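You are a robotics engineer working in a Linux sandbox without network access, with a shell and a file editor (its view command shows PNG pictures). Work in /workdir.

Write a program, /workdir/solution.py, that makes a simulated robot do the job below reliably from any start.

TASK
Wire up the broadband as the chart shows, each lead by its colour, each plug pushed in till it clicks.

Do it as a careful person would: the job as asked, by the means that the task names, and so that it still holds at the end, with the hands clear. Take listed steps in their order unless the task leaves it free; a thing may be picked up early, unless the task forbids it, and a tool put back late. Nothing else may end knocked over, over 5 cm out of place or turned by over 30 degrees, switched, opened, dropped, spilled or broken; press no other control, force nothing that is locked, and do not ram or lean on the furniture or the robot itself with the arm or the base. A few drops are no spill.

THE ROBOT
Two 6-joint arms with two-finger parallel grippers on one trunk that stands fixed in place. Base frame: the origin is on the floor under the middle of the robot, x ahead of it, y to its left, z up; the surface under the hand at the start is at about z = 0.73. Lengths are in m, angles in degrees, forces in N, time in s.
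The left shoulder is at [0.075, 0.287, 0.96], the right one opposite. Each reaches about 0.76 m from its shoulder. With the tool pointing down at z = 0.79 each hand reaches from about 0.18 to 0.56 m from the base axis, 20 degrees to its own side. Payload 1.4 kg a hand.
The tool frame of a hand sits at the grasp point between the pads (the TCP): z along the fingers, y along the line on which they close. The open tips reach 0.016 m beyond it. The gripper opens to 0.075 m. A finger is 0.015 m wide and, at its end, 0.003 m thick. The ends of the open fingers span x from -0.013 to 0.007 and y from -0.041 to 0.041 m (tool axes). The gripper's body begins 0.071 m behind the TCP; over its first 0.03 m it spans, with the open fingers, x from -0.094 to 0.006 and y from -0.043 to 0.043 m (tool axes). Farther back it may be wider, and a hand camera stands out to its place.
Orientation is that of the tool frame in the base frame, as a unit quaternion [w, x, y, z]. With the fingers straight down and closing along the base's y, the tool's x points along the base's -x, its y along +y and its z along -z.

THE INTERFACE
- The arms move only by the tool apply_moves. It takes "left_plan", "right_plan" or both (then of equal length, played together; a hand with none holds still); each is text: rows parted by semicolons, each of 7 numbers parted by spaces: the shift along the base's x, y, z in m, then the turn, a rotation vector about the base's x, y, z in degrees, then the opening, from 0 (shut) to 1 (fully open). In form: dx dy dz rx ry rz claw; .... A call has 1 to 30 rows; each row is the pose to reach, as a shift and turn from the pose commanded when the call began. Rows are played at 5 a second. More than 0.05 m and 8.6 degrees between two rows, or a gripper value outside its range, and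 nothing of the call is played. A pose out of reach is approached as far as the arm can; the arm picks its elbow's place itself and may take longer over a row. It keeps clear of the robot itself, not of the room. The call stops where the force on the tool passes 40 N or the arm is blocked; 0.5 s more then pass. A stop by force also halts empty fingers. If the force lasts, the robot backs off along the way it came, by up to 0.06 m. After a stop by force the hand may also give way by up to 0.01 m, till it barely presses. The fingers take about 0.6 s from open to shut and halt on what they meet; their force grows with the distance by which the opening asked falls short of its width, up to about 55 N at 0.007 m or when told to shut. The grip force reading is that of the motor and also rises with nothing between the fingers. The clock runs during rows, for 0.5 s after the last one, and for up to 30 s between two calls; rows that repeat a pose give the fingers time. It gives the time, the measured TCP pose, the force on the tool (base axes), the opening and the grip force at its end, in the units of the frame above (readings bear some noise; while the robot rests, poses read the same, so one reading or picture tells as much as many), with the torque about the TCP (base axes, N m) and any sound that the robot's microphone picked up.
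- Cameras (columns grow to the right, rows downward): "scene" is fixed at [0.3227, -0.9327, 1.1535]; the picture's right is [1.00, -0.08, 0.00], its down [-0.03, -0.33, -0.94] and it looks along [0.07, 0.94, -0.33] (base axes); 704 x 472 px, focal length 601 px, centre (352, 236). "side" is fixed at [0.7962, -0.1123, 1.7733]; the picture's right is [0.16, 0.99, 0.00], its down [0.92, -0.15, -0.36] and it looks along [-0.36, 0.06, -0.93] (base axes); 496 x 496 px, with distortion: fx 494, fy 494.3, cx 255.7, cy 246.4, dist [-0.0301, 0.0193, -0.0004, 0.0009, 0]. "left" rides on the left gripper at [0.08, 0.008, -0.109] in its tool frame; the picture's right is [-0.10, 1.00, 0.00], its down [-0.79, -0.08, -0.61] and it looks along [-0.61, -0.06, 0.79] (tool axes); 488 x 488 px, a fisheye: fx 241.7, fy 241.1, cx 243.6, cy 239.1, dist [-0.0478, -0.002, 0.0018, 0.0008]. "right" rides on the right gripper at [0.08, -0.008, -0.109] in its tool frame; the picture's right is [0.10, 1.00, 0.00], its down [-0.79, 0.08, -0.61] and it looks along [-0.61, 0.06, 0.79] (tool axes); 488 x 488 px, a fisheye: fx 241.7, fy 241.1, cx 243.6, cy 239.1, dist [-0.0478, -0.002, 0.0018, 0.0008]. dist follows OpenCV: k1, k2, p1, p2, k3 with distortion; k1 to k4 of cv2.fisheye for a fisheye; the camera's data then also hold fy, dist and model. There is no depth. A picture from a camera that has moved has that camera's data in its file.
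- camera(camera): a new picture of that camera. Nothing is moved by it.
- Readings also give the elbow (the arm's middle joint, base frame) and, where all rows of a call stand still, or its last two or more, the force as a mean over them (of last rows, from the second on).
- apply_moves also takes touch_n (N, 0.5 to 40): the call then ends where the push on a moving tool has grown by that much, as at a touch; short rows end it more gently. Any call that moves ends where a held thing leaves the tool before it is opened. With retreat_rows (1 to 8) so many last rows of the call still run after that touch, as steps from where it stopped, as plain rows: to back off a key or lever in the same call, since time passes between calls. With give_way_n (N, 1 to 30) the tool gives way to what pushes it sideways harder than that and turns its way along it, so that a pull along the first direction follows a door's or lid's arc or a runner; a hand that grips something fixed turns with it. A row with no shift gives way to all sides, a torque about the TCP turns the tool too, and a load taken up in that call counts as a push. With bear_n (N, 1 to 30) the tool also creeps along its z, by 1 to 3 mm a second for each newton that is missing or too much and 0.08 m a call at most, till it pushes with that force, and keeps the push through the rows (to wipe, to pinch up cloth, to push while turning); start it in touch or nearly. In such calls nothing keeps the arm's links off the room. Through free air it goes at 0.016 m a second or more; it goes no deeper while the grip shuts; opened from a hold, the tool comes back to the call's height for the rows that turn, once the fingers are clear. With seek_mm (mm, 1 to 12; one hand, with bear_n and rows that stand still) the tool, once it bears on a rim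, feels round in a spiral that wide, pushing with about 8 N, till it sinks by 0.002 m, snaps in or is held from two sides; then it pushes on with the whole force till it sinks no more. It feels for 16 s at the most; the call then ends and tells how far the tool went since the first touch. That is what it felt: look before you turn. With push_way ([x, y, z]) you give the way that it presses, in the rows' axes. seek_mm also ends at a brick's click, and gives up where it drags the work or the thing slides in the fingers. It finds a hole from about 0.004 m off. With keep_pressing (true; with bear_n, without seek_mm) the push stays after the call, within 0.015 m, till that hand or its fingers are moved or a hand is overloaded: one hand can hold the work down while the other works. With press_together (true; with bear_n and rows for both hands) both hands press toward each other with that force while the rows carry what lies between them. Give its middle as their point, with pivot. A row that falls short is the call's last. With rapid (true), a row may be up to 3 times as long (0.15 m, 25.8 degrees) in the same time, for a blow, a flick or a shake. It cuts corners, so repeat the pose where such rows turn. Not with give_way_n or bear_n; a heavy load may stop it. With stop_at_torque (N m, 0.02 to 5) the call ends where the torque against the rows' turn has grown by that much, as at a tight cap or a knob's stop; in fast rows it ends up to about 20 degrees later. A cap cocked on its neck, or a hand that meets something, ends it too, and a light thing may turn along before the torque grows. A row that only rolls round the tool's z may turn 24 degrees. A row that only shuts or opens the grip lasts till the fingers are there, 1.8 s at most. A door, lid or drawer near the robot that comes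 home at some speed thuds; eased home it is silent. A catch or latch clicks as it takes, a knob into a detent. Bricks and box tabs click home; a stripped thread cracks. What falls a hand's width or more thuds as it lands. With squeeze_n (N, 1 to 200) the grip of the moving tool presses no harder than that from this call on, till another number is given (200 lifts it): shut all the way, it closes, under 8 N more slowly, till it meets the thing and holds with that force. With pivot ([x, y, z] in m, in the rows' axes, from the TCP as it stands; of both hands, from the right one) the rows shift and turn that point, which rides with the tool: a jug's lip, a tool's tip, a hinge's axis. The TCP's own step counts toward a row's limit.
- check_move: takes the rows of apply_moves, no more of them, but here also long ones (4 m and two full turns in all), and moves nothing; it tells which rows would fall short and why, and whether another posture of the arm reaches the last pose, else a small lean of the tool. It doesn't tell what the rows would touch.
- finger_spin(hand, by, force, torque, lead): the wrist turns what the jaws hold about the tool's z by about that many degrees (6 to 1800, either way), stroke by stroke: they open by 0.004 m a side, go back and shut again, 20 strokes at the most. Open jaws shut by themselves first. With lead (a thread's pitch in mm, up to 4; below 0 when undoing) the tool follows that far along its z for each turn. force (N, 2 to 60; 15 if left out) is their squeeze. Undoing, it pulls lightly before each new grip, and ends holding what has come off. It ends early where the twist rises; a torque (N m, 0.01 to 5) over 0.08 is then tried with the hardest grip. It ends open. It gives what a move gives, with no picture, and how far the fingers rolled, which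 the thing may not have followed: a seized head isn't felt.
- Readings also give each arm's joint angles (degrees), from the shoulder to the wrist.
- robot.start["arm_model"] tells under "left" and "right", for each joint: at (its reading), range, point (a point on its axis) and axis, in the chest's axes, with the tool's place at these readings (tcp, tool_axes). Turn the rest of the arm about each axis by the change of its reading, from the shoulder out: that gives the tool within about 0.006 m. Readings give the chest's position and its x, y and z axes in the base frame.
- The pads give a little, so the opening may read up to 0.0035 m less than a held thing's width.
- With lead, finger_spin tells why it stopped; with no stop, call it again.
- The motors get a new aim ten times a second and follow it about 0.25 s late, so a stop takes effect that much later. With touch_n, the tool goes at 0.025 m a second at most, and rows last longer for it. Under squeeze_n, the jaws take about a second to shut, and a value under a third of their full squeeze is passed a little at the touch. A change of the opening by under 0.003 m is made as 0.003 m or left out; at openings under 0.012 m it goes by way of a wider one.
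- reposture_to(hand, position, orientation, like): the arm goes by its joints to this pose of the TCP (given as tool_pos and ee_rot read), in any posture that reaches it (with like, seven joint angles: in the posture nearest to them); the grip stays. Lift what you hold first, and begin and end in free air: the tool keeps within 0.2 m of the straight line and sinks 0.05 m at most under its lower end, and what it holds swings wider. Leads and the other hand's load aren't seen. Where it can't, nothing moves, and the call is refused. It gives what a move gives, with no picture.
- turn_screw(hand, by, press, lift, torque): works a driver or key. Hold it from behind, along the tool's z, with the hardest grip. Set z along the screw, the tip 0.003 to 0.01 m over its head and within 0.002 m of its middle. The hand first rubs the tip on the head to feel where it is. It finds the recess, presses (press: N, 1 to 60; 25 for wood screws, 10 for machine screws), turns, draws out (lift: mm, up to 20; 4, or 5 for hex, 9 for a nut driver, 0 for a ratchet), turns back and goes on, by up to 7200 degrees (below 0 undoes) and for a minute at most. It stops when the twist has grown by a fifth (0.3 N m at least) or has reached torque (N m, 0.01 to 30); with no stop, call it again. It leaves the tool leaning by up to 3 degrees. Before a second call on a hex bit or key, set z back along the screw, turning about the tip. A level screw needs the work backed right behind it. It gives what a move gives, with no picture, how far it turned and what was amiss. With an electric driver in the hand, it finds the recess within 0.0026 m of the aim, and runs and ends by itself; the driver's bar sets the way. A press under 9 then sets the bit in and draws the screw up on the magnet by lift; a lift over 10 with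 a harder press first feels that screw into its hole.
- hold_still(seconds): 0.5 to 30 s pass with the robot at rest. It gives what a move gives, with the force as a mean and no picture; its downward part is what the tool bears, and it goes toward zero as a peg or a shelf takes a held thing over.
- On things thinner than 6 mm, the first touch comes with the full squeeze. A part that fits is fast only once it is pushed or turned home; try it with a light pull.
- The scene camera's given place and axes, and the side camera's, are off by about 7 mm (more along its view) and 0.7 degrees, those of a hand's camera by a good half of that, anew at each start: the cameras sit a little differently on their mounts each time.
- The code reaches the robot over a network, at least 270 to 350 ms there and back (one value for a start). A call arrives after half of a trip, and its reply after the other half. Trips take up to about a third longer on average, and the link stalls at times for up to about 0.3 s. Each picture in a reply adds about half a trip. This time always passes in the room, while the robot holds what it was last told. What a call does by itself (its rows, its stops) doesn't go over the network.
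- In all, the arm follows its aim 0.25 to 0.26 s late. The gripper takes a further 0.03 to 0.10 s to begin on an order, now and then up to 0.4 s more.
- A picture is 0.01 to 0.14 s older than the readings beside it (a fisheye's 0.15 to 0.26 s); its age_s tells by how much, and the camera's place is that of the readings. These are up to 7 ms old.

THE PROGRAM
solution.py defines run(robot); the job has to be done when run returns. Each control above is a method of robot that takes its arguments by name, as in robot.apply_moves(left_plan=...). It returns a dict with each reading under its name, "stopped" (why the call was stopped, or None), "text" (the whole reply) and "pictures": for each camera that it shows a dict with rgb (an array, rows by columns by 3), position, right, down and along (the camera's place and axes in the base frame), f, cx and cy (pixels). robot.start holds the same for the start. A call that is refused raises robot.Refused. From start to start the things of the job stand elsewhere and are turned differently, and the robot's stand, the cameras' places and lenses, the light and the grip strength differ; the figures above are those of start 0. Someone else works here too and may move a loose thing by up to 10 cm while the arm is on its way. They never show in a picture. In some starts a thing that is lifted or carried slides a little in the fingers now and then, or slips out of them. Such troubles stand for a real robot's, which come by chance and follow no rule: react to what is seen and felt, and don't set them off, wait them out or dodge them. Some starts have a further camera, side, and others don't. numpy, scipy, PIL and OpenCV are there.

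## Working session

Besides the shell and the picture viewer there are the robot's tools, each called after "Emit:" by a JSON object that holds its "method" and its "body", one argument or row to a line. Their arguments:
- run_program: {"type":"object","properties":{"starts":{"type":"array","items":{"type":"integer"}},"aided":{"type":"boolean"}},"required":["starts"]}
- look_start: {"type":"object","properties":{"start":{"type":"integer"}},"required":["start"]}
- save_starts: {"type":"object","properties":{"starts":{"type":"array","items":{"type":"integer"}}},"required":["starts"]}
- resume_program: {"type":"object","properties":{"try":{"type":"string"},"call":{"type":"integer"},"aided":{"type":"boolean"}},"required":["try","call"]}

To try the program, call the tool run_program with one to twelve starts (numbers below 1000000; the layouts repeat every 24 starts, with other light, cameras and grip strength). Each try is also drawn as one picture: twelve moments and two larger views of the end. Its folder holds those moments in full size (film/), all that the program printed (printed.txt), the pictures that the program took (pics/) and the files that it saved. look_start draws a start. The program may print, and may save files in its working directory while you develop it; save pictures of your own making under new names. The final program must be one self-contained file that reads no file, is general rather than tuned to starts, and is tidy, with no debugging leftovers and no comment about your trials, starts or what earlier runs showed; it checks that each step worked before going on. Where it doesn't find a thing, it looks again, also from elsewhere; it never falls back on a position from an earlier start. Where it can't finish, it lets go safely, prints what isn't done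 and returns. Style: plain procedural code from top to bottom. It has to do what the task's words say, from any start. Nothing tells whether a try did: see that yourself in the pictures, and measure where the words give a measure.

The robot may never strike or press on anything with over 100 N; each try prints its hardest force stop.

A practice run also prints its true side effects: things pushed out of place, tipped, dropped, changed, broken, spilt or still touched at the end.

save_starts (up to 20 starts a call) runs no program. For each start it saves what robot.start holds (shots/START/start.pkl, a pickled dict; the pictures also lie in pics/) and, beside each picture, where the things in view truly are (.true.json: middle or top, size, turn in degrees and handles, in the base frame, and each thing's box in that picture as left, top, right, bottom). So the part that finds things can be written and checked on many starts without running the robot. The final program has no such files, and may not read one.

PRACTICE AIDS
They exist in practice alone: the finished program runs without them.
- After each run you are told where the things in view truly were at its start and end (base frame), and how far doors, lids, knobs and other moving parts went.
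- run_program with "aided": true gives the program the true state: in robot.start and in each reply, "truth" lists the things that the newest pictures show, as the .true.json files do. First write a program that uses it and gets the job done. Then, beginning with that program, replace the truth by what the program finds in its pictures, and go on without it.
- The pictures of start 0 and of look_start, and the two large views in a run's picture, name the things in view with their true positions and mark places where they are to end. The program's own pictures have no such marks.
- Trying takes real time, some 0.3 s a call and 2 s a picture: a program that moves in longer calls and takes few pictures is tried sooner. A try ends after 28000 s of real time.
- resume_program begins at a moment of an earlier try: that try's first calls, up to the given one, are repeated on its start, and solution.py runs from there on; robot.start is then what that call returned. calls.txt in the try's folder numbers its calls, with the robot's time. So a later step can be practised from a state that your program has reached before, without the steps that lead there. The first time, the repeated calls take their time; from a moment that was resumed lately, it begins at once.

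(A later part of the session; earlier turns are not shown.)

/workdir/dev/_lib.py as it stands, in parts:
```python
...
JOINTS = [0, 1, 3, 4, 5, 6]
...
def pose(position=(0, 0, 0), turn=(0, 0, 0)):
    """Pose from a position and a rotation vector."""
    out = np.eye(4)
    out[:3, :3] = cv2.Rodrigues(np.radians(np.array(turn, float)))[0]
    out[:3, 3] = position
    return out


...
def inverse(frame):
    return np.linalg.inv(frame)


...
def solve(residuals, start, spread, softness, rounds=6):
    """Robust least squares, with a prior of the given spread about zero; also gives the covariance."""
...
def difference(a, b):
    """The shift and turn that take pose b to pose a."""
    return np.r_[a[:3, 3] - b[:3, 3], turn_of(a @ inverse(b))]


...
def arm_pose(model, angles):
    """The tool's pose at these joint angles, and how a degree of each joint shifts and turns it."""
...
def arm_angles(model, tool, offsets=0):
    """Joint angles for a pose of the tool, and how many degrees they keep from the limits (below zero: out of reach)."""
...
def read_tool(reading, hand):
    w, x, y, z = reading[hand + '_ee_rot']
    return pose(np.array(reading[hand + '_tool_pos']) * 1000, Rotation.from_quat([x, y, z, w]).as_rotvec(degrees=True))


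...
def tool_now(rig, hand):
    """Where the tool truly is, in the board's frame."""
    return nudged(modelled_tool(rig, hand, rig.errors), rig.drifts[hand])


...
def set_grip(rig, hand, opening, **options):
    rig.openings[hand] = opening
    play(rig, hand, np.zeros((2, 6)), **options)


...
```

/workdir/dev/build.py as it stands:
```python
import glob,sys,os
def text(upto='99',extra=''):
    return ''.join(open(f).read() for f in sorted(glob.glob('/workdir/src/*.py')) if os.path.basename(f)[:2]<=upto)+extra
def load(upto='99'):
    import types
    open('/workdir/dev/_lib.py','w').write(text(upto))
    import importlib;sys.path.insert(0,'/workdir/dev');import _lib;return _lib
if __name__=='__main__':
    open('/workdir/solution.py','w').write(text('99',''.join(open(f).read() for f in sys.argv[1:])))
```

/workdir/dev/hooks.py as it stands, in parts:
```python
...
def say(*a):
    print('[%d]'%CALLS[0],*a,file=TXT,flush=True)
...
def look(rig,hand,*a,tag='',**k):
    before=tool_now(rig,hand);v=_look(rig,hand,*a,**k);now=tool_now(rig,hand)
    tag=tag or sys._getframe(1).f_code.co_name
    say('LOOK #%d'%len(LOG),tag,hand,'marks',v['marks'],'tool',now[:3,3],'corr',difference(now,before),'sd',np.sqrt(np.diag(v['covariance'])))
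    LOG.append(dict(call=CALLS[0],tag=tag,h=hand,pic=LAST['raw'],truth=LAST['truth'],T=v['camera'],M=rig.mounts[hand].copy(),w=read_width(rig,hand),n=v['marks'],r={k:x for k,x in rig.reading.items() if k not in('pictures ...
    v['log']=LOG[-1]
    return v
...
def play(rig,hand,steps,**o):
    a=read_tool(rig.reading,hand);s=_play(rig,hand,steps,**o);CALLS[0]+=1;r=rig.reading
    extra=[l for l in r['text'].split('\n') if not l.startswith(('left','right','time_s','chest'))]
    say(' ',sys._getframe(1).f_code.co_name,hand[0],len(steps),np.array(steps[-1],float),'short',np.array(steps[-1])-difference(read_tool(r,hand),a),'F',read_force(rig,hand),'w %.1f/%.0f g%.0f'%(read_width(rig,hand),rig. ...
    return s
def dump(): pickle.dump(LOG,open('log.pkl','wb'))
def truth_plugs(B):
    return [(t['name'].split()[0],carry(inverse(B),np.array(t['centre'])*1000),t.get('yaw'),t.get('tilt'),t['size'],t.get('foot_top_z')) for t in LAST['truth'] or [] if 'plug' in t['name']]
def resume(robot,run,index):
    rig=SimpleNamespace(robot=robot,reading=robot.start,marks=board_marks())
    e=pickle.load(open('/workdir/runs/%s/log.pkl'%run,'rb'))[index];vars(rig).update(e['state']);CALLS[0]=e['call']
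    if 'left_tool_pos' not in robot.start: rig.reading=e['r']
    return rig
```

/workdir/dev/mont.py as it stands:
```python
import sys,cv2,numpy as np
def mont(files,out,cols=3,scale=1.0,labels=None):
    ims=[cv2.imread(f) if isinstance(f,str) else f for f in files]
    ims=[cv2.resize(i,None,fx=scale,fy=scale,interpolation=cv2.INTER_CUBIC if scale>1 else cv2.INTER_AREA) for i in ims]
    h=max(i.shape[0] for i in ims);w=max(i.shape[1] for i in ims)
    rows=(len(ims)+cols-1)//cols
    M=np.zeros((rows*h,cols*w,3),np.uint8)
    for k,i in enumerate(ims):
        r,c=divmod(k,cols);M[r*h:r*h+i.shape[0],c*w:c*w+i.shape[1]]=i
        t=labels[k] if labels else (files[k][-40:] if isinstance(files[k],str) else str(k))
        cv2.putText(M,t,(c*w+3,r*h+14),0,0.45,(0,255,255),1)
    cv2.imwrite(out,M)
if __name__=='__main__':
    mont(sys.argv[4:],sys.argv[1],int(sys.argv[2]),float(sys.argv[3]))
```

```bash
cd /workdir && cat src/50_plugs.py dev/e4.py dev/e3.py dev/views.py dev/common.py; cat runs/010_start1/log.txt | cut -c1-400; tail -30 runs/010_start1/printed.txt | cut -c1-300
```

```text
# ---------------------------------------------------------------- plugs on the table

def lead_likeness(change):
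    """By colour, how much pixels look like that lead (1) and not like the table (0), from their change of tint."""
    light, red, yellow = np.moveaxis(change, -1, 0)
    raw = {'red': (red - 0.5 * np.maximum(yellow, 0)) / 0.9, 'yellow': yellow, 'blue': -(red + 1.2 * yellow) / 1.1}
    coloured = np.clip(4 * np.max(list(raw.values()), 0) - 0.9, 0, 1)
    raw['white'] = (light + 1.5 * np.clip(red - yellow, -0.1, 0.2)) / 0.62 * (1 - coloured)
    raw['black'] = (-light + 1.5 * np.clip(red - yellow, -0.1, 0.15) - 0.1) / 0.95 * (1 - coloured)
    return {colour: np.clip(2 * value - 0.5, 0, 1).astype(np.float32) for colour, value in raw.items()}


def table_map(view, middle, half, cell):
    """The table about a point as seen from above: where it is in view, and where it looks like each lead."""
    xs, ys = (m + np.arange(-h, h + 0.01, cell) for m, h in zip(middle[:2], half))
    points = np.stack(np.broadcast_arrays(xs[:, None], ys[None], PLUG_LEVEL), -1)
    pixels = project(view['picture'], view['camera'], points)
    seen = sample((view['picture']['inside'] & ~view['hidden']).astype(np.float32), pixels) > 0.99
    seen &= (points[..., 0] < BOXES['board'][0] - 1) | (np.abs(points[..., 1]) > BOXES['board'][3] + 15)
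    tint = sample(view['picture']['tint'], pixels)
    usual = np.median(tint[seen], 0) if seen.any() else np.zeros(3)
    tint[~seen] = usual
    coded = np.clip((tint - usual) * 100 + 128.5, 0, 255).astype(np.uint8)
    table = (cv2.medianBlur(coded, 2 * int(35 / cell) + 1) - 128.0) / 100 + usual
    return {'corner': points[0, 0, :2], 'cell': cell, 'seen': seen, 'eye': view['camera'][:3, 3], **lead_likeness(tint - table)}


def ring(x, radius):
    angles = np.radians(np.arange(0, 360, 30))
    return np.c_[np.full(12, x), radius * np.cos(angles), radius * np.sin(angles)]


def block(x, width, height, chamfer=0):
    return np.array([[x, a * (width / 2 - p), b * (height / 2 - q)]
                     for a in (-1, 1) for b in (-1, 1) for p, q in ((0, chamfer), (chamfer, 0))])


def plug_parts(kind):
    """A plug's convex parts, by their corners."""
    width, height, length, *nose = PLUGS[kind]
    return {'nose': np.r_[ring(0, nose[0] / 2), ring(length, nose[0] / 2)] if kind == 'barrel' else np.r_[block(0, *nose), block(length, *nose)],
            'body': np.r_[block(-0.3, width, height, 0.6), block(0.3 - BODY, width, height, 0.6)],
            'boot': np.r_[ring(-BODY, 4.3), ring(-BODY - BOOT, 2.9)],
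            'cord': np.r_[ring(-BODY - BOOT, 2.2), ring(-BODY - BOOT - 12, 2.2)]}


def lying(kind, x, y, heading):
    """The pose of a plug that lies flat with its body's middle at x, y."""
    return pose((x, y, PLUGS[kind][1] / 2), (0, 0, heading)) @ pose((BODY / 2, 0, 0))


def middle_of(plug):
    return carry(plug, [-BODY / 2, 0, 0])


def heading_of(frame):
    return np.degrees(np.arctan2(frame[1, 0], frame[0, 0]))


def plug_pattern(table, colour, kind, place, heading):
    """How a lying plug shows on the map, centred on its body: positive on the plug, negative just round it."""
    cell, eye = table['cell'], table['eye']
    half, parts, shapes = int(48 / cell), plug_parts(kind), {}
    parts['top'] = parts['body'][parts['body'][:, 2] > 0]
    parts['ahead'] = np.r_[ring(PLUGS[kind][2] + 5, 4), ring(PLUGS[kind][2] + 16, 4)]
    for name, corners in parts.items():
        points = carry(lying(kind, *place, heading), corners) - eye
        flat = eye[:2] + points[:, :2] * (PLUG_LEVEL - eye[2]) / np.minimum(points[:, 2:], -1)
        canvas = np.zeros((6 * half + 3, 6 * half + 3), np.uint8)
        hull = cv2.convexHull(np.round((((flat - place) / cell + half) * 3 + 1)[:, ::-1] * 16).astype(np.int32))
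        shapes[name] = cv2.fillConvexPoly(canvas, hull, 1, shift=4)
    white = colour == 'white'
    pattern = -1.0 * (cv2.distanceTransform(1 - (shapes['body'] | shapes['boot']), cv2.DIST_L2, 3) < 3 * 3.5 / cell)
    pattern[shapes['ahead'] > 0] = -0.5
    pattern[cv2.dilate(shapes['nose'] * white | shapes['cord'], np.ones((3, 3)), iterations=int(3 / cell)) > 0] = 0
    for name, weight in (('cord', 0.5), ('body', 0.1 if white else 0.7), ('boot', 1), ('top', 1)):
        pattern[shapes[name] > 0] = weight
    return cv2.resize(pattern.astype(np.float32), (2 * half + 1,) * 2, interpolation=cv2.INTER_AREA)


def match_plug(table, colour, kind, place, headings, reach):
    """The best fit of a lying plug within reach of a place: its score (1 at best) and its pose."""
    cell, best = table['cell'], (-1, None)
    evidence = (2 * table[colour] - 1) * table['seen']
    size = 2 * (int(48 / cell) + int(reach / cell) + 1) + 1
    centre = np.round((np.array(place) - table['corner']) / cell)
    window = cv2.warpAffine(evidence, np.c_[np.eye(2), size // 2 - centre[::-1]], (size, size))
    for heading in headings:
        pattern = plug_pattern(table, colour, kind, np.array(place), heading)
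        score = cv2.matchTemplate(window, pattern, cv2.TM_CCORR) / np.abs(pattern).sum()
        row, column = np.array(np.unravel_index(score[1:-1, 1:-1].argmax(), score[1:-1, 1:-1].shape)) + 1
        if score[row, column] > best[0]:
            shift = np.array([row + peak_offset(*score[row - 1:row + 2, column]),
                              column + peak_offset(*score[row, column - 1:column + 2])]) - len(score) // 2
            best = (score[row, column], lying(kind, *(table['corner'] + (centre + shift) * cell), heading))
    return best


def refit_plug(table, colour, kind, plug, reach):
    """Fits a plug anew near where it was thought to lie."""
    for turns in (np.arange(-16, 17, 4), np.arange(-3, 4, 1)):
        score, plug = match_plug(table, colour, kind, middle_of(plug)[:2], heading_of(plug) + turns, reach)
        reach = 2
    return score, plug


def find_plugs(table, colour, kinds):
    """The plugs of one colour that lie on the map, the likeliest first: score, kind and pose."""
    depth = cv2.distanceTransform(((table[colour] > 0.5) & table['seen']).astype(np.uint8), cv2.DIST_L2, 5) * table['cell']
    depth, found = blurred(depth, 2 / table['cell']), []
    for _ in range(5):
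        row, column = np.unravel_index(depth.argmax(), depth.shape)
        if depth[row, column] < 3.3:
            break
        cv2.circle(depth, (int(column), int(row)), int(19 / table['cell']), 0, -1)
        _, rough = match_plug(table, colour, kinds[0], table['corner'] + np.array([row, column]) * table['cell'], range(0, 360, 15), 9)
        ends = [refit_plug(table, colour, kinds[0], way, 6) for way in (rough, nudged(rough, np.array([0, 0, 0, 0, 0, 180]), middle_of(rough)))]
        rough = max(ends, key=lambda fit: fit[0])[1]
        fits = [(*refit_plug(table, colour, kind, rough, 4), kind) for kind in kinds]
        score, plug, kind = max(fits, key=lambda fit: fit[0])
        if all(np.linalg.norm(middle_of(plug) - middle_of(other[2])) > 10 for other in found):
            found.append((score, kind, plug, [fit[0] for fit in fits]))
    return sorted(found, key=lambda fit: -fit[0])
KINDS={c:sorted({SOCKETS[s][0] for s in CHART[c]}) for c in CHART}
CRUISE=100
def socket_pose(s): return pose((BOXES[s[0]][0],*SOCKETS[s][1:]))
def tell(rig,colour,near):
    B=board_pose(rig.errors)[:3,3];TB=pose((round((B[0]-11.3)/50)*50+11.3,round((B[1]-20)/50)*50+20,730))
    t=[x for x in truth_plugs(TB) if x[0]==colour]
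    if t: say('      truth',min(t,key=lambda x:np.linalg.norm(x[1]-near))[1:4],'est',near)
def centre(plug,kind): return carry(plug,[(PLUGS[kind][2]-BODY-BOOT)/2,0,0])
def grasp_pose(plug,pitch,clear=0.8):
    low=7*np.sin(np.radians(pitch))+FINGER_TIP*np.cos(np.radians(pitch))
    g=plug@pose((-21,0,0))@tilted(pitch);g[2,3]=low+clear;return g
def base_x(rig,x): return x-board_pose(rig.errors)[0,3]
def park(rig,h):
    t=tool_now(rig,h)
    if t[2,3]<180: move(rig,h,pose((0,0,190-t[2,3]))@t)
    move(rig,h,pose((base_x(rig,350),370*SIDE[h],220))@tilted(15),pace=45)
def survey(rig):
    seen=[]
    for h,ys in (('left',(90,330)),('right',(-110,-330))):
        rig.openings[h]=FULL_OPENING
        for y in ys:
            move(rig,h,pose((base_x(rig,380),y,185))@tilted(25),pace=45);v=look(rig,h)
            tb=table_map(v,[-160,y],[170,200],1.0)
            for c in CHART: seen+=[(f[0]-abs(middle_of(f[2])[1]-y)/3000,c,f[1] if c!='white' else KINDS[c][int(f[3][0]-f[3][1]<-0.055)],f[2]) for f in find_plugs(tb,c,KINDS[c]) if f[0]>0.55]
        park(rig,h)
    out=[]
    for s,c,k,p in sorted(seen,key=lambda t:-t[0]):
        if all(c!=o[0] or np.linalg.norm(middle_of(p)-middle_of(o[2]))>15 for o in out): out.append((c,k,p));say('seen',c,k,'%.2f'%s,middle_of(p),heading_of(p))
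    return out
def plan(rig,plug,sock):
    best=None
    for pitch in (36,39,42,45,48,51,33,30,27):
        for h in SIDE:
            g=grasp_pose(plug,pitch);m=min(reading_for(rig,h,g)[1],reading_for(rig,h,socket_pose(sock)@inverse(plug)@g)[1])
            if m>6 and (best is None or m>best[0]): best=(m,h,pitch)
        if best: return best[1:]
    return None,None
def wire(rig,colour,plug,sock):
    kind=SOCKETS[sock][0];S=socket_pose(sock);h,pitch=plan(rig,plug,sock);say('==== WIRE',colour,sock,h,pitch)
    if h is None: return
    if rig.active not in (None,h): park(rig,rig.active)
    rig.active=h;rig.openings[h]=PLUGS[kind][0]+16
    for k in range(2):
        move(rig,h,pose((0,0,CRUISE-17))@grasp_pose(plug,min(pitch,33)),pace=45);v=look(rig,h,tag='above')
        F=[f for f in find_plugs(table_map(v,middle_of(plug),[130,130],0.7),colour,[kind]) if f[0]>0.5]
        say('found',[(round(float(f[0]),2),middle_of(f[2]),heading_of(f[2])) for f in F])
        if not F: return
        new=min(F,key=lambda f:np.linalg.norm(middle_of(f[2])-middle_of(plug)))[2];d=np.abs(difference(new,plug)).max();plug=new;tell(rig,colour,centre(plug,kind))
        if d<12: break
    def note(v,P): v['log'].update(colour=colour,kind=kind,plug=P,sock=sock)
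    note(v,plug)
    move(rig,h,pose((0,0,22))@grasp_pose(plug,pitch),1.5);v=look(rig,h,tag='near');note(v,plug)
    s,p=refit_plug(table_map(v,middle_of(plug),[70,70],0.5),colour,kind,plug,10);say('plug',s,heading_of(p));tell(rig,colour,centre(p,kind))
    plug=p
    move(rig,h,grasp_pose(plug,pitch),1,10);v=look(rig,h,tag='at');note(v,plug)
    set_grip(rig,h,0);held=inverse(tool_now(rig,h))@plug;held[1,3]=0
    def report(tag):
        v=look(rig,h,tag=tag);p=tool_now(rig,h)@held;note(v,p);tell(rig,colour,centre(p,kind));return p
    report('shut')
    t=tool_now(rig,h);move(rig,h,pose((0,0,CRUISE-t[2,3]))@t,None,15);report('lifted')
    n=PLUGS[kind][2]
    def at(d,up=0): return S@pose((-n-d,0,up))@inverse(held)
    far=at(30+S[0,3]);far[2,3]=CRUISE
    move(rig,h,far,None,20)
    move(rig,h,at(18,4),1.5,15);report('before')
    move(rig,h,at(5),0.6);p=report('close')
    if np.linalg.norm(carry(p,[n,0,0])[1:]-S[1:3,3])>0.6: move(rig,h,at(4),0.6);p=report('close')
    play(rig,h,np.zeros((8,6)),bear_n=28,push_way=list(board_pose(rig.errors)[:3,0]),seek_mm=3);ok='snap' in rig.reading['text']
    report('pushed')
    say('==== RESULT',colour,sock,ok)
    set_grip(rig,h,PLUGS[kind][0]+14)
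    t=tool_now(rig,h);move(rig,h,pose((-25,0,CRUISE-t[2,3]))@t,None,15);v=look(rig,h,tag='left');note(v,S);tell(rig,colour,centre(S,kind))
    if S[0,3]>0: move(rig,h,pose((-S[0,3],0,0))@tool_now(rig,h))
def run(robot):
    rig=new_rig(robot);rig.active=None
    try:
        for h in ('right','left'):
            say(calibrate(rig,h),rig.errors,rig.mounts[h][:3,3])
            if h=='right': park(rig,h)
        P=survey(rig);J={}
        for c in CHART:
            two=sorted([p for p in P if p[0]==c][:2],key=lambda p:-p[2][1,3])
            if c in('white','blue'): two=two[::-1]
            J[c]=[(p[2],s) for p,s in zip(two,CHART[c])]
        for c,i in (('red',0),('yellow',0),('black',1),('white',1),('red',1),('blue',0),('yellow',1),('white',0),('black',0),('blue',1)):
            wire(rig,c,*J[c][i])
        park(rig,rig.active);survey(rig)
    except Exception: say(traceback.format_exc())
    dump()
TB=pose((561.4,-80,730))
def tell(colour,near):
    t=[x for x in truth_plugs(TB) if x[0]==colour]
    if t: say('   truth',min(t,key=lambda x:np.linalg.norm(x[1]-near))[1:4])
def run(robot):
    rig=resume(robot,'007_start1',8);h='left';R=[]
    try:
        base=read_tool(rig.reading,h)
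        def rep():
            r=rig.reading;q=np.array(r['left_joint angles'])[JOINTS];J=arm_pose(rig.models[h],q)[1];F=np.array(r.get('left_mean force',r['left_contact_force']))
            say('     meanF',F,r['left_torque'],'moved',difference(read_tool(r,h),base),'q',q,'tau',-((J[:3]/1000*180/np.pi).T@F+J[3:].T@r['left_torque']))
        rep()
        for k in range(6):
            play(rig,h,[np.array([8,0,0,0,0,0])*k for k in(0.33,0.67,1,1,1,1)]);rep()
        look(rig,h);tell('red',[0,320,46])
        play(rig,h,[np.array([-42,0,0,0,0,0])*k for k in(0.2,0.4,0.6,0.8,1,1,1,1)]);rep()
        look(rig,h);tell('red',[0,320,46])
        play(rig,h,np.zeros((8,6)),bear_n=25,push_way=[1,0,0],seek_mm=2);rep()
        look(rig,h);tell('red',[0,320,46])
        play(rig,h,np.zeros((8,6)));rep()
        set_grip(rig,h,30);rep()
        play(rig,h,[np.array([-80,0,0,0,0,0])*k for k in(0.2,0.4,0.6,0.8,1,1,1,1)]);rep()
        look(rig,h);tell('red',[0,320,46])
    except Exception: say(traceback.format_exc())
    dump()
from common import *
def crop(e,k=3,half=(110,90),g=0.7):
    p=e['pic'];c=project(p,e['M'],[[0,0,5]])[0]
    A=np.array([[-k,0,k*(half[0]+c[0])],[0,-k,k*(half[1]+c[1])]])
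    return cv2.warpAffine((255*(p['rgb'][...,::-1]/255.)**g).astype('u1'),A,(2*k*half[0],2*k*half[1]),flags=cv2.INTER_CUBIC),A
if __name__=='__main__':
    L=pickle.load(open('/workdir/runs/%s/log.pkl'%sys.argv[1],'rb'));I=eval(sys.argv[2])
    if len(sys.argv)>3: mont([cv2.rotate(show(L[i]['pic'],1.2,0.7),cv2.ROTATE_180) for i in I],'/workdir/view/a.png',3,1,['%d %s'%(i,L[i]['tag']) for i in I])
    else: mont([crop(L[i],3,(75,70))[0] for i in I],'/workdir/view/a.png',4,1,['%d %s'%(i,L[i]['tag']) for i in I])
import sys;sys.path.insert(0,'/workdir/dev')
import build,pickle,time,glob,os,numpy as np,cv2
from mont import mont
import camlib
L_=build.load()
from _lib import *
def nominal(h):
    s=1 if h=='left' else -1
    al=np.array([-0.6092,-0.0595*s,0.7908]);ri=np.array([-0.0973*s,0.9953,0.0005]);
    R=np.array([ri,np.cross(al,ri),al]).T;u,_,v=np.linalg.svd(R)
    T=np.eye(4);T[:3,:3]=u@v;T[:3,3]=[80.2,7.9*s,-109];return T
def readcam(p):
    T=camlib.camT(p);T[:3,3]*=1000;return T
def show(p,k=2,g=0.6): return cv2.resize((255*(p['rgb'][...,::-1]/255.)**g).astype('u1'),None,fx=k,fy=k,interpolation=cv2.INTER_CUBIC)
def dots(im,uv,c=(0,0,255),k=2,r=1):
    for u in np.reshape(uv,(-1,2)): cv2.circle(im,tuple((((u+0.5)*k-0.5)*16).round().astype(int).tolist()),int(r*16),c,-1,cv2.LINE_AA,4)
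[56]      meanF [-0.4 -0.3  2.2] [-0.01, -0.12, -0.05] moved [ 0.  0.  0.  0. -0. -0.] q [  7.8  38.8 103.7   6.3  94.1   5.7] tau [-0.21  1.04  0.61  0.23  0.06  0.02]
[57]   run l 6 [8. 0. 0. 0. 0. 0.] short [ 5.9  -0.2  -1.   -0.23 -0.97 -0.07] F [-5.2 -0.6  3.6] w 14.0/0 g50  
[57]      meanF [-5.66  0.14  3.05] [-0.02, -0.04, 0.01] moved [2.1  0.2  1.   0.23 0.97 0.07] q [  7.7  39.5 101.8   8.5  94.1   5.7] tau [-0.24  0.41 -1.25 -1.    0.07 -0.01]
[58]   run l 6 [8. 0. 0. 0. 0. 0.] short [ 5.1  -0.2  -1.4  -0.18 -1.31  0.18] F [-6.3 -0.8  4.9] w 14.0/0 g50  
[58]      meanF [-7.82 -0.54  5.37] [0.02, -0.21, -0.03] moved [ 5.    0.4   2.4   0.41  2.28 -0.12] q [ 7.6 40.5 99.  11.5 94.   5.5] tau [-0.72  1.28 -1.18 -1.15  0.17  0.01]
[59]   run l 6 [8. 0. 0. 0. 0. 0.] short [ 6.2   0.2  -0.9  -0.12 -1.28 -0.04] F [-8.9 -1.   7.6] w 14.0/0 g50  
[59]      meanF [-10.11  -0.04   7.58] [0.02, -0.31, 0.01] moved [ 6.8   0.2   3.3   0.53  3.56 -0.08] q [ 7.6 41.4 96.6 14.3 93.9  5.4] tau [-0.57  1.99 -1.32 -1.48  0.09 -0.01]
[60]   run l 6 [8. 0. 0. 0. 0. 0.] short [ 7.4  -0.2  -0.8  -0.01 -1.31 -0.01] F [-12.8  -0.4  10.3] w 14.0/0 g50  
[60]      meanF [-14.06   0.37   9.88] [-0.1, -0.51, 0.03] moved [ 7.4   0.4   4.1   0.54  4.86 -0.08] q [ 7.6 42.2 94.4 17.  93.8  5.4] tau [-0.58  2.57 -1.92 -2.1   0.16 -0.06]
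[61]   run l 6 [8. 0. 0. 0. 0. 0.] short [ 7.3   0.2  -0.8   0.12 -1.89 -0.1 ] F [-12.8   1.2  11.1] w 14.0/0 g50  
[61]      meanF [-14.98   1.13  11.16] [-0.18, -0.52, 0.02] moved [8.1  0.2  4.9  0.41 6.75 0.01] q [ 7.4 43.4 91.5 20.6 93.5  5.6] tau [-0.27  3.01 -1.89 -2.35  0.13 -0.05]
[62]   run l 6 [8. 0. 0. 0. 0. 0.] short [ 7.6  -0.2  -0.3   0.1  -1.53  0.01] F [-14.5   1.   12.5] w 14.0/0 g50  
[62]      meanF [-16.44   0.51  12.74] [-0.17, -0.51, 0.07] moved [ 8.5   0.4   5.2   0.31  8.28 -0.02] q [ 7.3 44.5 89.  23.4 93.1  5.6] tau [-0.61  3.5  -1.94 -2.69  0.24 -0.12]
[63] LOOK #0 run left marks 11 tool [-28.13 319.77  62.51] corr [-1.49 -0.41  0.09 -0.04  0.14  0.01] sd [0.36 0.24 0.27 0.06 0.16 0.1 ]
[63]    truth (array([-18.4, 320. ,  47. ]), -90.0, 86)
[64]   run l 8 [-42.   0.   0.   0.   0.   0.] short [-39.7    0.5    5.7    0.08   7.92  -0.06] F [ 3.7 -0.7  1.7] w 14.0/0 g50  
[64]      meanF [ 4.43 -1.21  1.3 ] [0.03, 0.43, -0.03] moved [ 6.2  -0.1  -0.5   0.22  0.36  0.06] q [  7.7  40.1 101.3   7.8  94.1   5.6] tau [-0.35  0.98  1.68  0.72  0.15 -0.01]
[65] LOOK #1 run left marks 10 tool [-29.58 319.73  58.3 ] corr [ 1.45  0.51 -0.3  -0.04 -0.04 -0.01] sd [0.38 0.25 0.25 0.06 0.15 0.12]
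[65]    truth (array([-17.4, 320. ,  45. ]), -90.0, 94)
[66]   run l 8 [0. 0. 0. 0. 0. 0.] short [-4.8   0.7  -6.   -0.01 -8.51  0.2 ] F [ 1.3 -1.4 -3. ] w 14.0/0 g50 {'bear_n': 25, 'push_way': [1, 0, 0], 'seek_mm': 2} ['the left tool went since the first touch: [0.005, 0.0001, 0.0023]', 'heard: snap', 'stopped in row 8 (left hand): it sank and bears again, or is held from two sides; the commanded pose is now the measured one']
[66]      meanF [-13.19   0.36   8.22] [-0.11, 0.13, -0.02] moved [11.   -0.8   5.5   0.24  8.87 -0.15] q [ 7.3 45.4 87.1 25.1 92.9  5.5] tau [-0.59  1.37 -2.61 -2.83  0.29 -0.02]
[67] LOOK #2 run left marks 10 tool [-23.64 319.92  61.59] corr [ 0.48  0.81 -0.84  0.12 -0.12  0.04] sd [0.34 0.26 0.28 0.07 0.15 0.1 ]
[67]    truth (array([-14.4, 320. ,  47. ]), -90.0, 88)
[68]   run l 8 [0. 0. 0. 0. 0. 0.] short [-0.2   0.    0.4  -0.02 -0.    0.11] F [-2.1 -0.2 -0.6] w 14.0/0 g50  
[68]      meanF [-1.4   0.19  0.13] [-0.09, -0.1, 0.01] moved [11.2  -0.8   5.1   0.27  8.87 -0.27] q [ 7.3 45.5 87.1 24.9 92.9  5.5] tau [ 0.02 -0.08 -0.36 -0.22  0.06 -0.04]
[69]   set_grip l 2 [0. 0. 0. 0. 0. 0.] short [ 0.   0.2  0.   0.   0.  -0. ] F [-1.9 -0.7  0.5] w 30.0/30 g0  
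[69]      meanF [-1.47  0.25 -0.06] [-0.06, 0.06, -0.02] moved [11.2  -1.    5.1   0.27  8.87 -0.27] q [ 7.3 45.5 87.1 24.9 92.9  5.5] tau [ 0.02 -0.34 -0.61 -0.41  0.06  0.01]
[70]   run l 8 [-80.   0.   0.   0.   0.   0.] short [-2.1  -1.5   2.8  -0.24  0.36  0.07] F [ 1.3  0.2 -0.4] w 30.0/30 g0  
[70]      meanF [ 2.33 -0.21 -0.73] [-0.02, 0.02, -0.06] moved [-66.7    0.5    2.3    0.52   8.51  -0.32] q [  8.7  31.8 112.4  13.2  93.6   6.6] tau [-0.01  0.12  0.74  0.5   0.03  0.04]
[71] LOOK #3 run left marks 10 tool [-101.3   321.76   59.62] corr [0.2  1.7  1.86 0.01 0.12 0.35] sd [0.73 0.43 0.52 0.07 0.23 0.16]
[71]    truth (array([-14.4, 320. ,  47. ]), -90.0, 88)
```

```bash
cd /workdir && cat runs/009_start1/log.txt | cut -c1-260; cat dev/e2.py; ls runs/010_start1 runs/010_start1/*; tail -5 runs/010_start1/calls.txt | cut -c1-300; python - <<'E'
import pickle,numpy as np
s=pickle.load(open('/workdir/shots/1/start.pkl','rb'))
print(s['arm_model']['left']);print([k for k in s])
E
```

```text
[57]   to l 6 [ 4.  0.  0.  0. -0. -0.] short [ 3.5 -0.1 -0.4 -0.  -0.5 -0. ] F [-4.5 -0.5  3.2] w 14.0/0 g50  
[57]      meanF [-5.2, -0.25, 3.51] [0.0, -0.1, -0.01] [0.5 0.1 0.4 0.  0.5 0. ]
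[58]   to l 6 [ 4.  0.  1.  0. -1. -0.] short [ 2.7  -0.5   0.9  -0.34 -1.    0.38] F [-5.   0.5  4.4] w 14.0/0 g50  
[58]      meanF [-5.3, -0.55, 2.78] [0.01, -0.19, -0.01] [ 1.8   0.6   0.5   0.35  0.5  -0.38]
[59]   to l 6 [ 4.  0.  1. -0. -1.  0.] short [ 2.5   0.2   0.9   0.01 -0.53  0.  ] F [-2.6 -1.1  3.4] w 14.0/0 g50  
[59]      meanF [-2.01, -0.94, 2.83] [0.02, 0.0, 0.01] [ 3.3   0.4   0.6   0.34  0.03 -0.38]
[60]   to l 6 [ 4.  0.  1. -0. -1. -0.] short [ 2.9  -0.1   1.8   0.12 -0.39  0.04] F [-4.6  0.3  4.5] w 14.0/0 g50  
[60]      meanF [-5.47, -0.5, 4.89] [-0.07, -0.24, 0.02] [ 4.4   0.5  -0.2   0.23 -0.58 -0.41]
[61]   to l 6 [ 0.  6.  0. -0.  0. -0.] short [ 0.    5.4   0.    0.24 -0.01  0.43] F [-4.  -1.9  5. ] w 14.0/0 g50  
[61]      meanF [-5.17, -1.88, 4.7] [0.05, -0.19, 0.02] [ 4.4   1.1  -0.2  -0.01 -0.58 -0.84]
[62]   to l 6 [  0. -12.   0.  -0.   0.  -0.] short [ 0.4  -9.2  -0.1  -0.6   0.12 -0.41] F [-5.1  1.   3.5] w 14.0/0 g50  
[62]      meanF [-5.15, 0.96, 3.45] [-0.05, -0.03, -0.04] [ 4.   -1.7  -0.1   0.59 -0.7  -0.43]
[63]   to l 6 [ 0.  6.  6. -0.  0. -0.] short [-0.2   3.9   5.8   0.03 -0.11 -0.11] F [-2.7 -0.4 -0.5] w 14.0/0 g50  
[63]      meanF [-2.62, -0.82, -0.2] [0.02, -0.02, 0.02] [ 4.2   0.4   0.1   0.56 -0.59 -0.32]
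[64]   to l 6 [  0.   0. -12.  -0.   0.  -0.] short [ -0.1   -0.1  -11.6    0.11  -0.     0.03] F [-6.2 -0.5  6.8] w 14.0/0 g50  
[64]      meanF [-5.91, -0.08, 7.39] [-0.06, -0.18, 0.01] [ 4.3   0.5  -0.3   0.45 -0.58 -0.35]
[65]   to l 6 [ 0.    0.    6.    3.   -0.    0.08] short [ 0.    2.4   5.7   1.66 -0.1   0.17] F [-4.2  0.9  3.1] w 14.0/0 g50  
[65]      meanF [-5.43, 1.08, 2.61] [-0.35, 0.01, -0.1] [ 4.3  -1.9   0.    1.79 -0.48 -0.45]
[66]   to l 6 [ 0.    0.    0.   -6.   -0.   -0.16] short [-0.1  -2.3  -0.2  -2.66 -0.04 -0.16] F [-3.5 -2.4  4.5] w 14.0/0 g50  
[66]      meanF [-2.01, -2.05, 3.74] [0.31, -0.02, 0.02] [ 4.4   0.4   0.2  -1.55 -0.46 -0.44]
[67]   to l 6 [0.   0.   0.   2.92 0.08 3.08] short [-0.1   1.5   0.2   1.21  0.18  0.32] F [-3.7 -0.4  2.6] w 14.0/0 g50  
[67]      meanF [-3.44, -0.22, 1.55] [-0.01, 0.07, -0.06] [ 4.5  -1.1   0.    0.18 -0.59  2.31]
[68]   to l 6 [ 0.    0.    0.    0.16 -0.   -6.  ] short [-0.3  -2.3   0.3   0.04  0.11 -1.02] F [-4.9 -0.6  3.5] w 14.0/0 g50  
[68]      meanF [-3.53, -0.37, 2.83] [-0.04, -0.07, 0.02] [ 4.8   1.2  -0.3   0.27 -0.72 -2.67]
[69]   to l 6 [ 0.    0.    0.   -0.08  0.    3.  ] short [-0.1   0.6  -0.1   0.29 -0.03  1.31] F [-4.   0.3  3.2] w 14.0/0 g50  
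[69]      meanF [-4.31, -0.17, 2.57] [0.0, -0.02, -0.07] [ 4.9   0.6  -0.2  -0.09 -0.69 -0.98]
[70] LOOK #0 run left marks 10 tool [-31.62 320.36  59.01] corr [-0.6  -0.03 -0.11 -0.05  0.1  -0.09] sd [0.38 0.26 0.25 0.06 0.15 0.11]
[70]    truth (array([-19.4, 321. ,  45. ]), -91.0, 92)
[71]   to l 6 [ 6.    0.    3.75 -0.   -1.5  -0.  ] short [ 5.7   0.3   3.65 -0.35 -1.49 -0.46] F [-4.9 -1.   3.7] w 14.0/0 g51  
[71]      meanF [-4.85, -0.13, 2.91] [-0.05, -0.1, -0.04] [ 5.2   0.3  -0.1   0.26 -0.69 -0.52]
[72] LOOK #1 run left marks 10 tool [-31.45 320.01  59.02] corr [-0.15  0.   -0.06 -0.05  0.11  0.03] sd [0.38 0.25 0.25 0.06 0.15 0.11]
[72]    truth (array([-19.4, 320. ,  45. ]), -90.0, 92)
[73]   to l 6 [ 6.    0.    2.25  0.   -1.5   0.  ] short [ 5.7   0.    2.35 -0.11 -1.36 -0.03] F [-6.5 -0.5  4.1] w 14.0/0 g50  
[73]      meanF [-8.24, -0.01, 3.78] [-0.05, -0.17, -0.06] [ 5.5   0.3  -0.2   0.37 -0.84 -0.49]
[74] LOOK #2 run left marks 10 tool [-31.42 319.96  58.94] corr [-0.27 -0.05 -0.02 -0.04  0.01  0.01] sd [0.39 0.25 0.25 0.06 0.15 0.11]
[74]    truth (array([-19.4, 320. ,  45. ]), -90.0, 92)
[75]   to l 6 [ 6.    0.    2.25 -0.   -1.5   0.  ] short [ 5.7   0.    2.25 -0.14 -1.39  0.08] F [-7.4  0.2  5.6] w 14.0/0 g50  
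[75]      meanF [-6.02, -0.06, 5.5] [-0.1, -0.11, -0.03] [ 5.8   0.3  -0.2   0.51 -0.95 -0.57]
[76] LOOK #3 run left marks 10 tool [-31.43 319.97  58.93] corr [-0.28  0.02 -0.03 -0.    0.02 -0.03] sd [0.39 0.25 0.25 0.06 0.16 0.11]
[76]    truth (array([-19.4, 320. ,  45. ]), -90.0, 92)
[77]   to l 6 [ 6.    0.    2.25  0.   -1.5  -0.  ] short [ 5.8   0.3   2.35  0.   -1.28  0.  ] F [-8.4 -0.2  7.1] w 14.0/0 g51  
[77]      meanF [-8.66, -0.09, 7.49] [-0.13, -0.16, -0.03] [ 6.    0.   -0.3   0.51 -1.17 -0.57]
[78] LOOK #4 run left marks 10 tool [-31.43 319.98  58.85] corr [-0.19  0.3  -0.02  0.06  0.09  0.03] sd [0.39 0.25 0.25 0.06 0.15 0.12]
[78]    truth (array([-19.4, 320. ,  45. ]), -90.0, 92)
[79]   to l 6 [ 6.    0.    2.25  0.   -1.5  -0.  ] short [ 5.7   0.    2.35 -0.11 -1.36 -0.03] F [-10.7   0.5   9.5] w 14.0/0 g50  
[79]      meanF [-10.63, 0.13, 9.38] [-0.12, -0.21, 0.0] [ 6.3   0.   -0.4   0.62 -1.31 -0.54]
[80] LOOK #5 run left marks 10 tool [-31.4  319.88  58.79] corr [-0.27 -0.1   0.01 -0.02  0.03  0.03] sd [0.39 0.26 0.25 0.06 0.15 0.12]
[80]    truth (array([-19.4, 320. ,  45. ]), -90.0, 92)
TB=pose((561.4,-80,730))
def tell(colour,near):
    t=[x for x in truth_plugs(TB) if x[0]==colour]
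    if t: say('   truth',min(t,key=lambda x:np.linalg.norm(x[1]-near))[1:4])
def run(robot):
    rig=resume(robot,'007_start1',8);h='left';R=[]
    try:
        cmd=read_tool(rig.reading,h);base=cmd.copy()
        def to(s):
            nonlocal cmd
            goal=nudged(base,np.array(s,float));st=difference(goal,cmd)
            play(rig,h,[st*k for k in(0.33,0.67,1,1,1,1)]);cmd=goal
            R.append((cmd,rig.reading));say('     meanF',rig.reading.get('left_mean force'),rig.reading['left_torque'],difference(read_tool(rig.reading,h),base))
        for s in [(4,0,0,0,0,0),(8,0,1,0,-1,0),(12,0,2,0,-2,0),(16,0,3,0,-3,0),(16,6,3,0,-3,0),(16,-6,3,0,-3,0),(16,0,9,0,-3,0),(16,0,-3,0,-3,0),(16,0,3,3,-3,0),(16,0,3,-3,-3,0),(16,0,3,0,-3,3),(16,0,3,0,-3,-3),(16,0,3,0,-3,0)]:
            to(s)
        look(rig,h);tell('red',[0,320,46])
        for x in (22,28,34,40,46):
            to((x,0,(x-4)/4*1.5,0,-(x-4)/4,0));look(rig,h);tell('red',[0,320,46])
    except Exception: say(traceback.format_exc())
    pickle.dump((R,rig.models),open('R.pkl','wb'));dump()
runs/010_start1/calls.txt
runs/010_start1/film.png
runs/010_start1/log.pkl
runs/010_start1/log.txt
runs/010_start1/printed.txt
runs/010_start1/solution.py

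runs/010_start1:
calls.txt
film
film.png
log.pkl
log.txt
pics
printed.txt
solution.py

runs/010_start1/film:
00_71s.png
01_71s.png
02_77s.png
03_77s.png
04_83s.png
05_83s.png
06_95s.png
07_95s.png
08_102s.png
09_102s.png
10_103s.png
11_103s.png

runs/010_start1/pics:
069_left.json
069_left.png
078_left.json
078_left.png
080_left.json
080_left.png
083_left.json
083_left.png
088_left.json
088_left.png
67 95.3 s camera
68 98.1 s apply_moves
69 99.5 s apply_moves
70 102.0 s apply_moves
71 102.3 s camera
{'at': [46.25, 21.58, 0.0, 78.23, 80.98, 90.2, 46.15], 'range': [[-148.0, 173.0], [-88.0, 118.0], [0.0, 0.0], [2.0, 175.0], [-88.0, 88.0], [2.0, 178.0], [-118.0, 118.0]], 'point': [[0.06, 0.3, -0.0409], [0.0738, 0.2855, 0.0], [0.0738, 0.2855, 0.0], [0.141, 0.2154, 0.2455], [0.315, 0.0336, 0.2629], [0.3416, 0.0059, 0.1884], [0.3141, 0.0348, 0.1536]], 'axis': [[0.0, 0.0, -1.0], [0.7223, 0.6916, 0.0], [0.0, 0.0, 0.0], [0.7223, 0.6916, 0.0], [0.7223, 0.6916, 0.0], [0.6915, -0.7222, -0.0138], [0.007, -0.0123, 0.9999]], 'slides': [False, False, False, False, False, False, False], 'tcp': [0.2691, 0.0365, 0.0229], 'tool_axes': [[-1.0, 0.0016, 0.007], [0.0017, 0.9999, 0.0123], [-0.007, 0.0123, -0.9999]]}
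['stopped', 'text', 'time_s', 'left_tool_pos', 'left_ee_rot', 'left_contact_force', 'left_torque', 'left_grip_width', 'left_grip_force', 'left_joint angles', 'left_elbow', 'right_tool_pos', 'right_ee_rot', 'right_contact_force', 'right_torque', 'right_grip_width', 'right_grip_force', 'right_joint angles', 'right_elbow', 'chest position', 'chest axes', 'pictures', 'arm_model']
```

```bash
cd /workdir && cat > dev/t_k.py <<'E'
from common import *
np.set_printoptions(precision=2, suppress=True, linewidth=220)
R,models=pickle.load(open('/workdir/runs/009_start1/R.pkl','rb'));m=models['left']
for cmd,r in R:
    q=np.array(r['left_joint angles'])[JOINTS];T,J=arm_pose(m,q)
    off=T@inverse(read_tool(r,'left'))
    qc=arm_angles(m,off@cmd)[0]
    F=np.array(r.get('left_mean force'));tau=-((J[:3]/1000*180/np.pi).T@F+J[3:].T@r['left_torque'])
    print('dq',qc-q,'tau',tau,'F',F, difference(T,read_tool(r,'left')))
print(R[-1][1]['text'])
E
cd dev && python t_k.py
```

```text
dq [-0.03  0.41 -0.42 -0.49  0.04 -0.06] tau [-0.42  0.76 -0.88 -0.77  0.11 -0.  ] F [-5.2  -0.25  3.51] [0.03 0.39 0.06 0.05 0.02 0.09]
dq [-0.05  0.28  0.01 -1.8   0.05  0.36] tau [-0.56  0.51 -1.02 -0.76  0.14 -0.01] F [-5.3  -0.55  2.78] [-0.29  0.14 -0.27 -0.04  0.03  0.04]
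dq [-0.09  0.35 -0.12 -2.27  0.09  0.29] tau [-0.54  0.94  0.09 -0.18  0.15 -0.04] F [-2.01 -0.94  2.83] [-0.35  0.22 -0.31 -0.05  0.   -0.04]
dq [-0.06  0.46 -0.63 -2.25  0.26  0.24] tau [-0.52  1.5  -0.42 -0.54  0.17 -0.08] F [-5.47 -0.5   4.89] [-0.53  0.29 -0.11  0.09  0.11  0.05]
dq [-0.63  0.37 -0.46 -2.32  0.35  0.01] tau [-1.15  1.43 -0.35 -0.51  0.3  -0.08] F [-5.17 -1.88  4.7 ] [-0.12 -0.07 -0.02  0.07  0.07 -0.07]
dq [ 0.29  0.66 -1.02 -1.95  0.16  0.74] tau [ 0.12  0.66 -0.99 -0.84 -0.03  0.05] F [-5.15  0.96  3.45] [0.03 0.44 0.   0.03 0.06 0.1 ]
dq [-0.21 -0.3  -0.87 -1.29 -0.15  0.2 ] tau [-0.51 -0.52 -0.99 -0.56  0.15 -0.04] F [-2.62 -0.82 -0.2 ] [ 0.27 -0.26  0.14  0.03 -0.03  0.05]
dq [-0.15  1.27 -0.4  -3.3  -0.01  0.23] tau [-0.36  2.48  0.05 -0.48  0.09 -0.04] F [-5.91 -0.08  7.39] [-0.07 -0.    0.17  0.02 -0.01 -0.01]
dq [ 0.16  0.54 -0.65 -2.24  1.63 -0.36] tau [ 0.09  0.23 -1.34 -0.99  0.24 -0.05] F [-5.43  1.08  2.61] [-0.7  -0.09  0.02 -0.1   0.02  0.02]
dq [-0.51  0.4  -0.26 -2.8  -1.    0.59] tau [-1.06  1.36  0.38 -0.08  0.1   0.05] F [-2.01 -2.05  3.74] [-0.04  0.37 -0.05  0.08 -0.01  0.03]
dq [-0.2   0.46 -0.57 -2.26  0.44  0.3 ] tau [-0.36  0.03 -0.92 -0.7   0.13  0.04] F [-3.44 -0.22  1.55] [-0.53 -0.05 -0.05 -0.04  0.11 -0.01]
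dq [-0.08  0.44 -0.66 -2.09 -0.26 -0.34] tau [-0.35  0.73 -0.45 -0.46  0.13 -0.06] F [-3.53 -0.37  2.83] [-0.28  0.52 -0.35  0.04  0.07  0.01]
dq [ 0.15  0.47 -0.69 -2.01  0.92  0.75] tau [-0.39  0.42 -0.88 -0.71  0.13  0.05] F [-4.31 -0.17  2.57] [-0.41  0.19 -0.4   0.09 -0.01 -0.06]
dq [-0.11  0.27 -0.61 -3.46  0.42  0.21] tau [-0.37  0.56 -0.9  -0.72  0.14 -0.  ] F [-4.85 -0.13  2.91] [-0.61  0.18 -0.36  0.01  0.13  0.02]
dq [-0.19  0.38 -0.74 -4.81  0.41  0.07] tau [-0.52  0.42 -1.88 -1.33  0.18  0.02] F [-8.24 -0.01  3.78] [ 0.02  0.35 -0.12 -0.05 -0.04  0.04]
dq [-0.26  0.53 -0.84 -6.25  0.43  0.04] tau [-0.39  1.55 -0.59 -0.73  0.17 -0.03] F [-6.02 -0.06  5.5 ] [-0.22 -0.13 -0.29 -0.07 -0.04 -0.01]
dq [-0.34  0.76 -1.15 -7.46  0.51 -0.14] tau [-0.55  2.03 -0.97 -1.08  0.22 -0.05] F [-8.66 -0.09  7.49] [-0.27  0.45 -0.36  0.    0.07  0.05]
dq [-0.42  0.97 -1.34 -8.86  0.49 -0.28] tau [-0.53  2.58 -1.14 -1.3   0.17 -0.06] F [-10.63   0.13   9.38] [-0.42  0.72 -0.43 -0.04  0.11  0.07]
time_s: 111.4
left_tool_pos: [0.5322, 0.244, 0.7793]
left_ee_rot: [0.282, 0.014, 0.959, 0.006]
left_contact_force: [-10.7, 0.5, 9.5]
left_mean force: [-10.63, 0.13, 9.38]
left_torque: [-0.12, -0.21, 0.0]
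left_grip_width: 0.014
left_grip_force: 49.9
left_joint angles: [7.8, 39.4, 0.0, 103.4, 4.8, 94.4, 4.9]
left_elbow: [0.2459, 0.2741, 1.1642]
right_tool_pos: [0.3561, -0.3804, 0.9347]
right_ee_rot: [0.238, 0.015, 0.971, -0.017]
right_contact_force: [-0.7, -0.6, -0.4]
right_mean force: [-0.15, -0.12, -0.3]
right_torque: [0.03, 0.01, -0.02]
right_grip_width: 0.0749
right_grip_force: 0.0
right_joint angles: [-16.1, -6.8, 0.0, 122.9, 36.7, 84.8, -13.2]
right_elbow: [0.0488, -0.2972, 1.222]
left joints allow a turn about the tool's z of: [120.0, -110.0]
chest position: [-0.0005, -0.0001, 0.96]
chest axes: [[1.0, 0.0, 0.0005], [0.0, 1.0, 0.0001], [-0.0005, -0.0001, 1.0]]
```

```bash
cd /workdir && cat > dev/t_k2.py <<'E'
from common import *
np.set_printoptions(precision=2, suppress=True, linewidth=220)
R,models=pickle.load(open('/workdir/runs/009_start1/R.pkl','rb'));m=models['left']
import re
rows=[l for l in open('/workdir/runs/010_start1/log.txt') if 'meanF' in l][:8]
Q=[np.array(re.search(r' q \[(.*?)\]',l).group(1).split(),float) for l in rows]
Tau=[np.array(re.search(r'tau \[(.*?)\]',l).group(1).split(),float) for l in rows]
T0=arm_pose(m,Q[0])[0]
for k,(q,t) in enumerate(zip(Q,Tau)):
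    qc=arm_angles(m,pose(([0,8,16,24,32,40,48,6][k],0,0))@T0)[0];print(qc,'dq',qc-q,'tau',t)
E
cd dev && python t_k2.py
```

```text
[  7.8  38.8 103.7   6.3  94.1   5.7] dq [ 0. -0.  0. -0.  0.  0.] tau [-0.21  1.04  0.61  0.23  0.06  0.02]
[  7.66  40.15 101.21   7.43  94.03   5.58] dq [-0.04  0.65 -0.59 -1.07 -0.07 -0.12] tau [-0.24  0.41 -1.25 -1.    0.07 -0.01]
[ 7.52 41.53 98.65  8.6  93.95  5.46] dq [-0.08  1.03 -0.35 -2.9  -0.05 -0.04] tau [-0.72  1.28 -1.18 -1.15  0.17  0.01]
[ 7.38 42.93 96.03  9.81 93.88  5.34] dq [-0.22  1.53 -0.57 -4.49 -0.02 -0.06] tau [-0.57  1.99 -1.32 -1.48  0.09 -0.01]
[ 7.25 44.37 93.34 11.06 93.82  5.23] dq [-0.35  2.17 -1.06 -5.94  0.02 -0.17] tau [-0.58  2.57 -1.92 -2.1   0.16 -0.06]
[ 7.13 45.84 90.56 12.36 93.75  5.12] dq [-0.27  2.44 -0.94 -8.24  0.25 -0.48] tau [-0.27  3.01 -1.89 -2.35  0.13 -0.05]
[ 7.01 47.35 87.7  13.7  93.69  5.02] dq [-0.29  2.85 -1.3  -9.7   0.59 -0.58] tau [-0.61  3.5  -1.94 -2.69  0.24 -0.12]
[  7.69  39.81 101.83   7.15  94.04   5.61] dq [-0.01 -0.29  0.53 -0.65 -0.06  0.01] tau [-0.35  0.98  1.68  0.72  0.15 -0.01]
```

```bash
cd /workdir && cat > dev/e5.py <<'E'
TB=pose((561.4,-80,730))
def tell(colour,near):
    t=[x for x in truth_plugs(TB) if x[0]==colour]
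    if t: say('   truth',min(t,key=lambda x:np.linalg.norm(x[1]-near))[1:4])
K=np.array([80,80,80,10,10,10.])
def run(robot):
    rig=resume(robot,'007_start1',8);h='left';m=rig.models[h]
    try:
        q0=np.array(rig.reading['left_joint angles'])[JOINTS];T0,J=arm_pose(m,q0);base=read_tool(rig.reading,h)
        t=tool_now(rig,h);way=(T0@inverse(t))[:3,0];lever=(T0@inverse(t))[:3,:3]@([0,320,46]-t[:3,3])/1000
        per_n=np.degrees((J[:3].T@way*0.18/np.pi+J[3:].T@np.cross(lever,way))/K);per_mm=np.linalg.solve(J,np.r_[way,0,0,0])
        say(way,lever,per_n,per_mm)
        qc=q0.copy()
        def to(d,f,n=4):
            nonlocal qc
            goal=q0+d*per_mm+f*per_n
            s=play(rig,h,[difference(arm_pose(m,qc+(goal-qc)*min(k/n,1))[0],arm_pose(m,qc)[0]) for k in range(1,n+4)]);qc=goal
            r=rig.reading;q=np.array(r['left_joint angles'])[JOINTS];J=arm_pose(m,q)[1];F=np.array(r.get('left_mean force',r['left_contact_force']))
            say('  d,f',d,f,'meanF',F,r['left_torque'],'moved',difference(read_tool(r,h),base),'dq',qc-q,'tau',-((J[:3]/1000*180/np.pi).T@F+J[3:].T@r['left_torque']))
            look(rig,h);tell('red',[0,320,46])
            return s or 'snap' in r['text']
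        for d,f in [(4,3),(5,6),(6,9),(7,12),(8,15),(9,18),(10,21),(10,24),(10,27),(10,30),(10,33)]:
            if to(d,f): break
        to(9,0,12)
        to(9,-4,4)
        to(9,0,4)
        set_grip(rig,h,30)
        play(rig,h,[np.array([-60,0,20,0,0,0])*k for k in(0.2,0.4,0.6,0.8,1,1,1,1)])
        look(rig,h);tell('red',[0,320,46])
    except Exception: say(traceback.format_exc())
    dump()
E
python dev/build.py dev/hooks.py dev/e5.py
```

```text
(no output)
```

Emit:
{"method": "resume_program", "body": {
  "try": "runs/007_start1",
  "call": 56,
  "aided": true
}}

```text
start 1: the program ran to its end; ended at 101 s after 19 calls; force stops 0; side effects: none; picture: runs/012_start1/film.png
truly, at the start (base frame, m): yellow lead middle [0.351, -0.116, 0.732]; yellow plug middle [0.423, -0.005, 0.736], turned -54.0 degrees; yellow plug middle [0.479, -0.083, 0.736], turned -54.0 degrees; blue lead middle [0.321, 0.086, 0.732]; blue plug middle [0.436, 0.151, 0.736], turned -82.0 degrees; blue plug middle [0.45, 0.056, 0.736], turned -82.0 degrees; black lead middle [0.337, -0.332, 0.733]; black plug middle [0.449, -0.27, 0.736], turned -85.0 degrees; black plug middle [0.466, -0.366, 0.736], turned -85.0 degrees; red lead middle [0.32, 0.262, 0.732]; red plug middle [0.449, 0.29, 0.736], turned -99.0 degrees; red plug middle [0.433, 0.195, 0.736], turned -99.0 degrees; white lead middle [0.361, -0.282, 0.732]; white plug middle [0.482, -0.232, 0.735], turned -89.0 degrees; white plug middle [0.482, -0.328, 0.734], turned -89.0 degrees
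truly, at the end (base frame, m): yellow lead middle [0.351, -0.116, 0.732]; yellow plug middle [0.423, -0.005, 0.736], turned -54.0 degrees; yellow plug middle [0.479, -0.083, 0.736], turned -54.0 degrees; blue lead middle [0.321, 0.086, 0.732]; blue plug middle [0.436, 0.151, 0.736], turned -82.0 degrees; blue plug middle [0.45, 0.056, 0.736], turned -82.0 degrees; black lead middle [0.337, -0.332, 0.733]; black plug middle [0.449, -0.27, 0.736], turned -85.0 degrees; black plug middle [0.466, -0.366, 0.736], turned -85.0 degrees; red lead middle [0.386, 0.26, 0.743]; red plug middle [0.547, 0.24, 0.776], turned -90.0 degrees; red plug middle [0.434, 0.194, 0.736], turned -95.0 degrees; white lead middle [0.361, -0.282, 0.732]; white plug middle [0.482, -0.232, 0.735], turned -89.0 degrees; white plug middle [0.482, -0.328, 0.734], turned -89.0 degrees; thumb nut middle [0.33, -0.65, 0.741], turned -90.0 degrees
```

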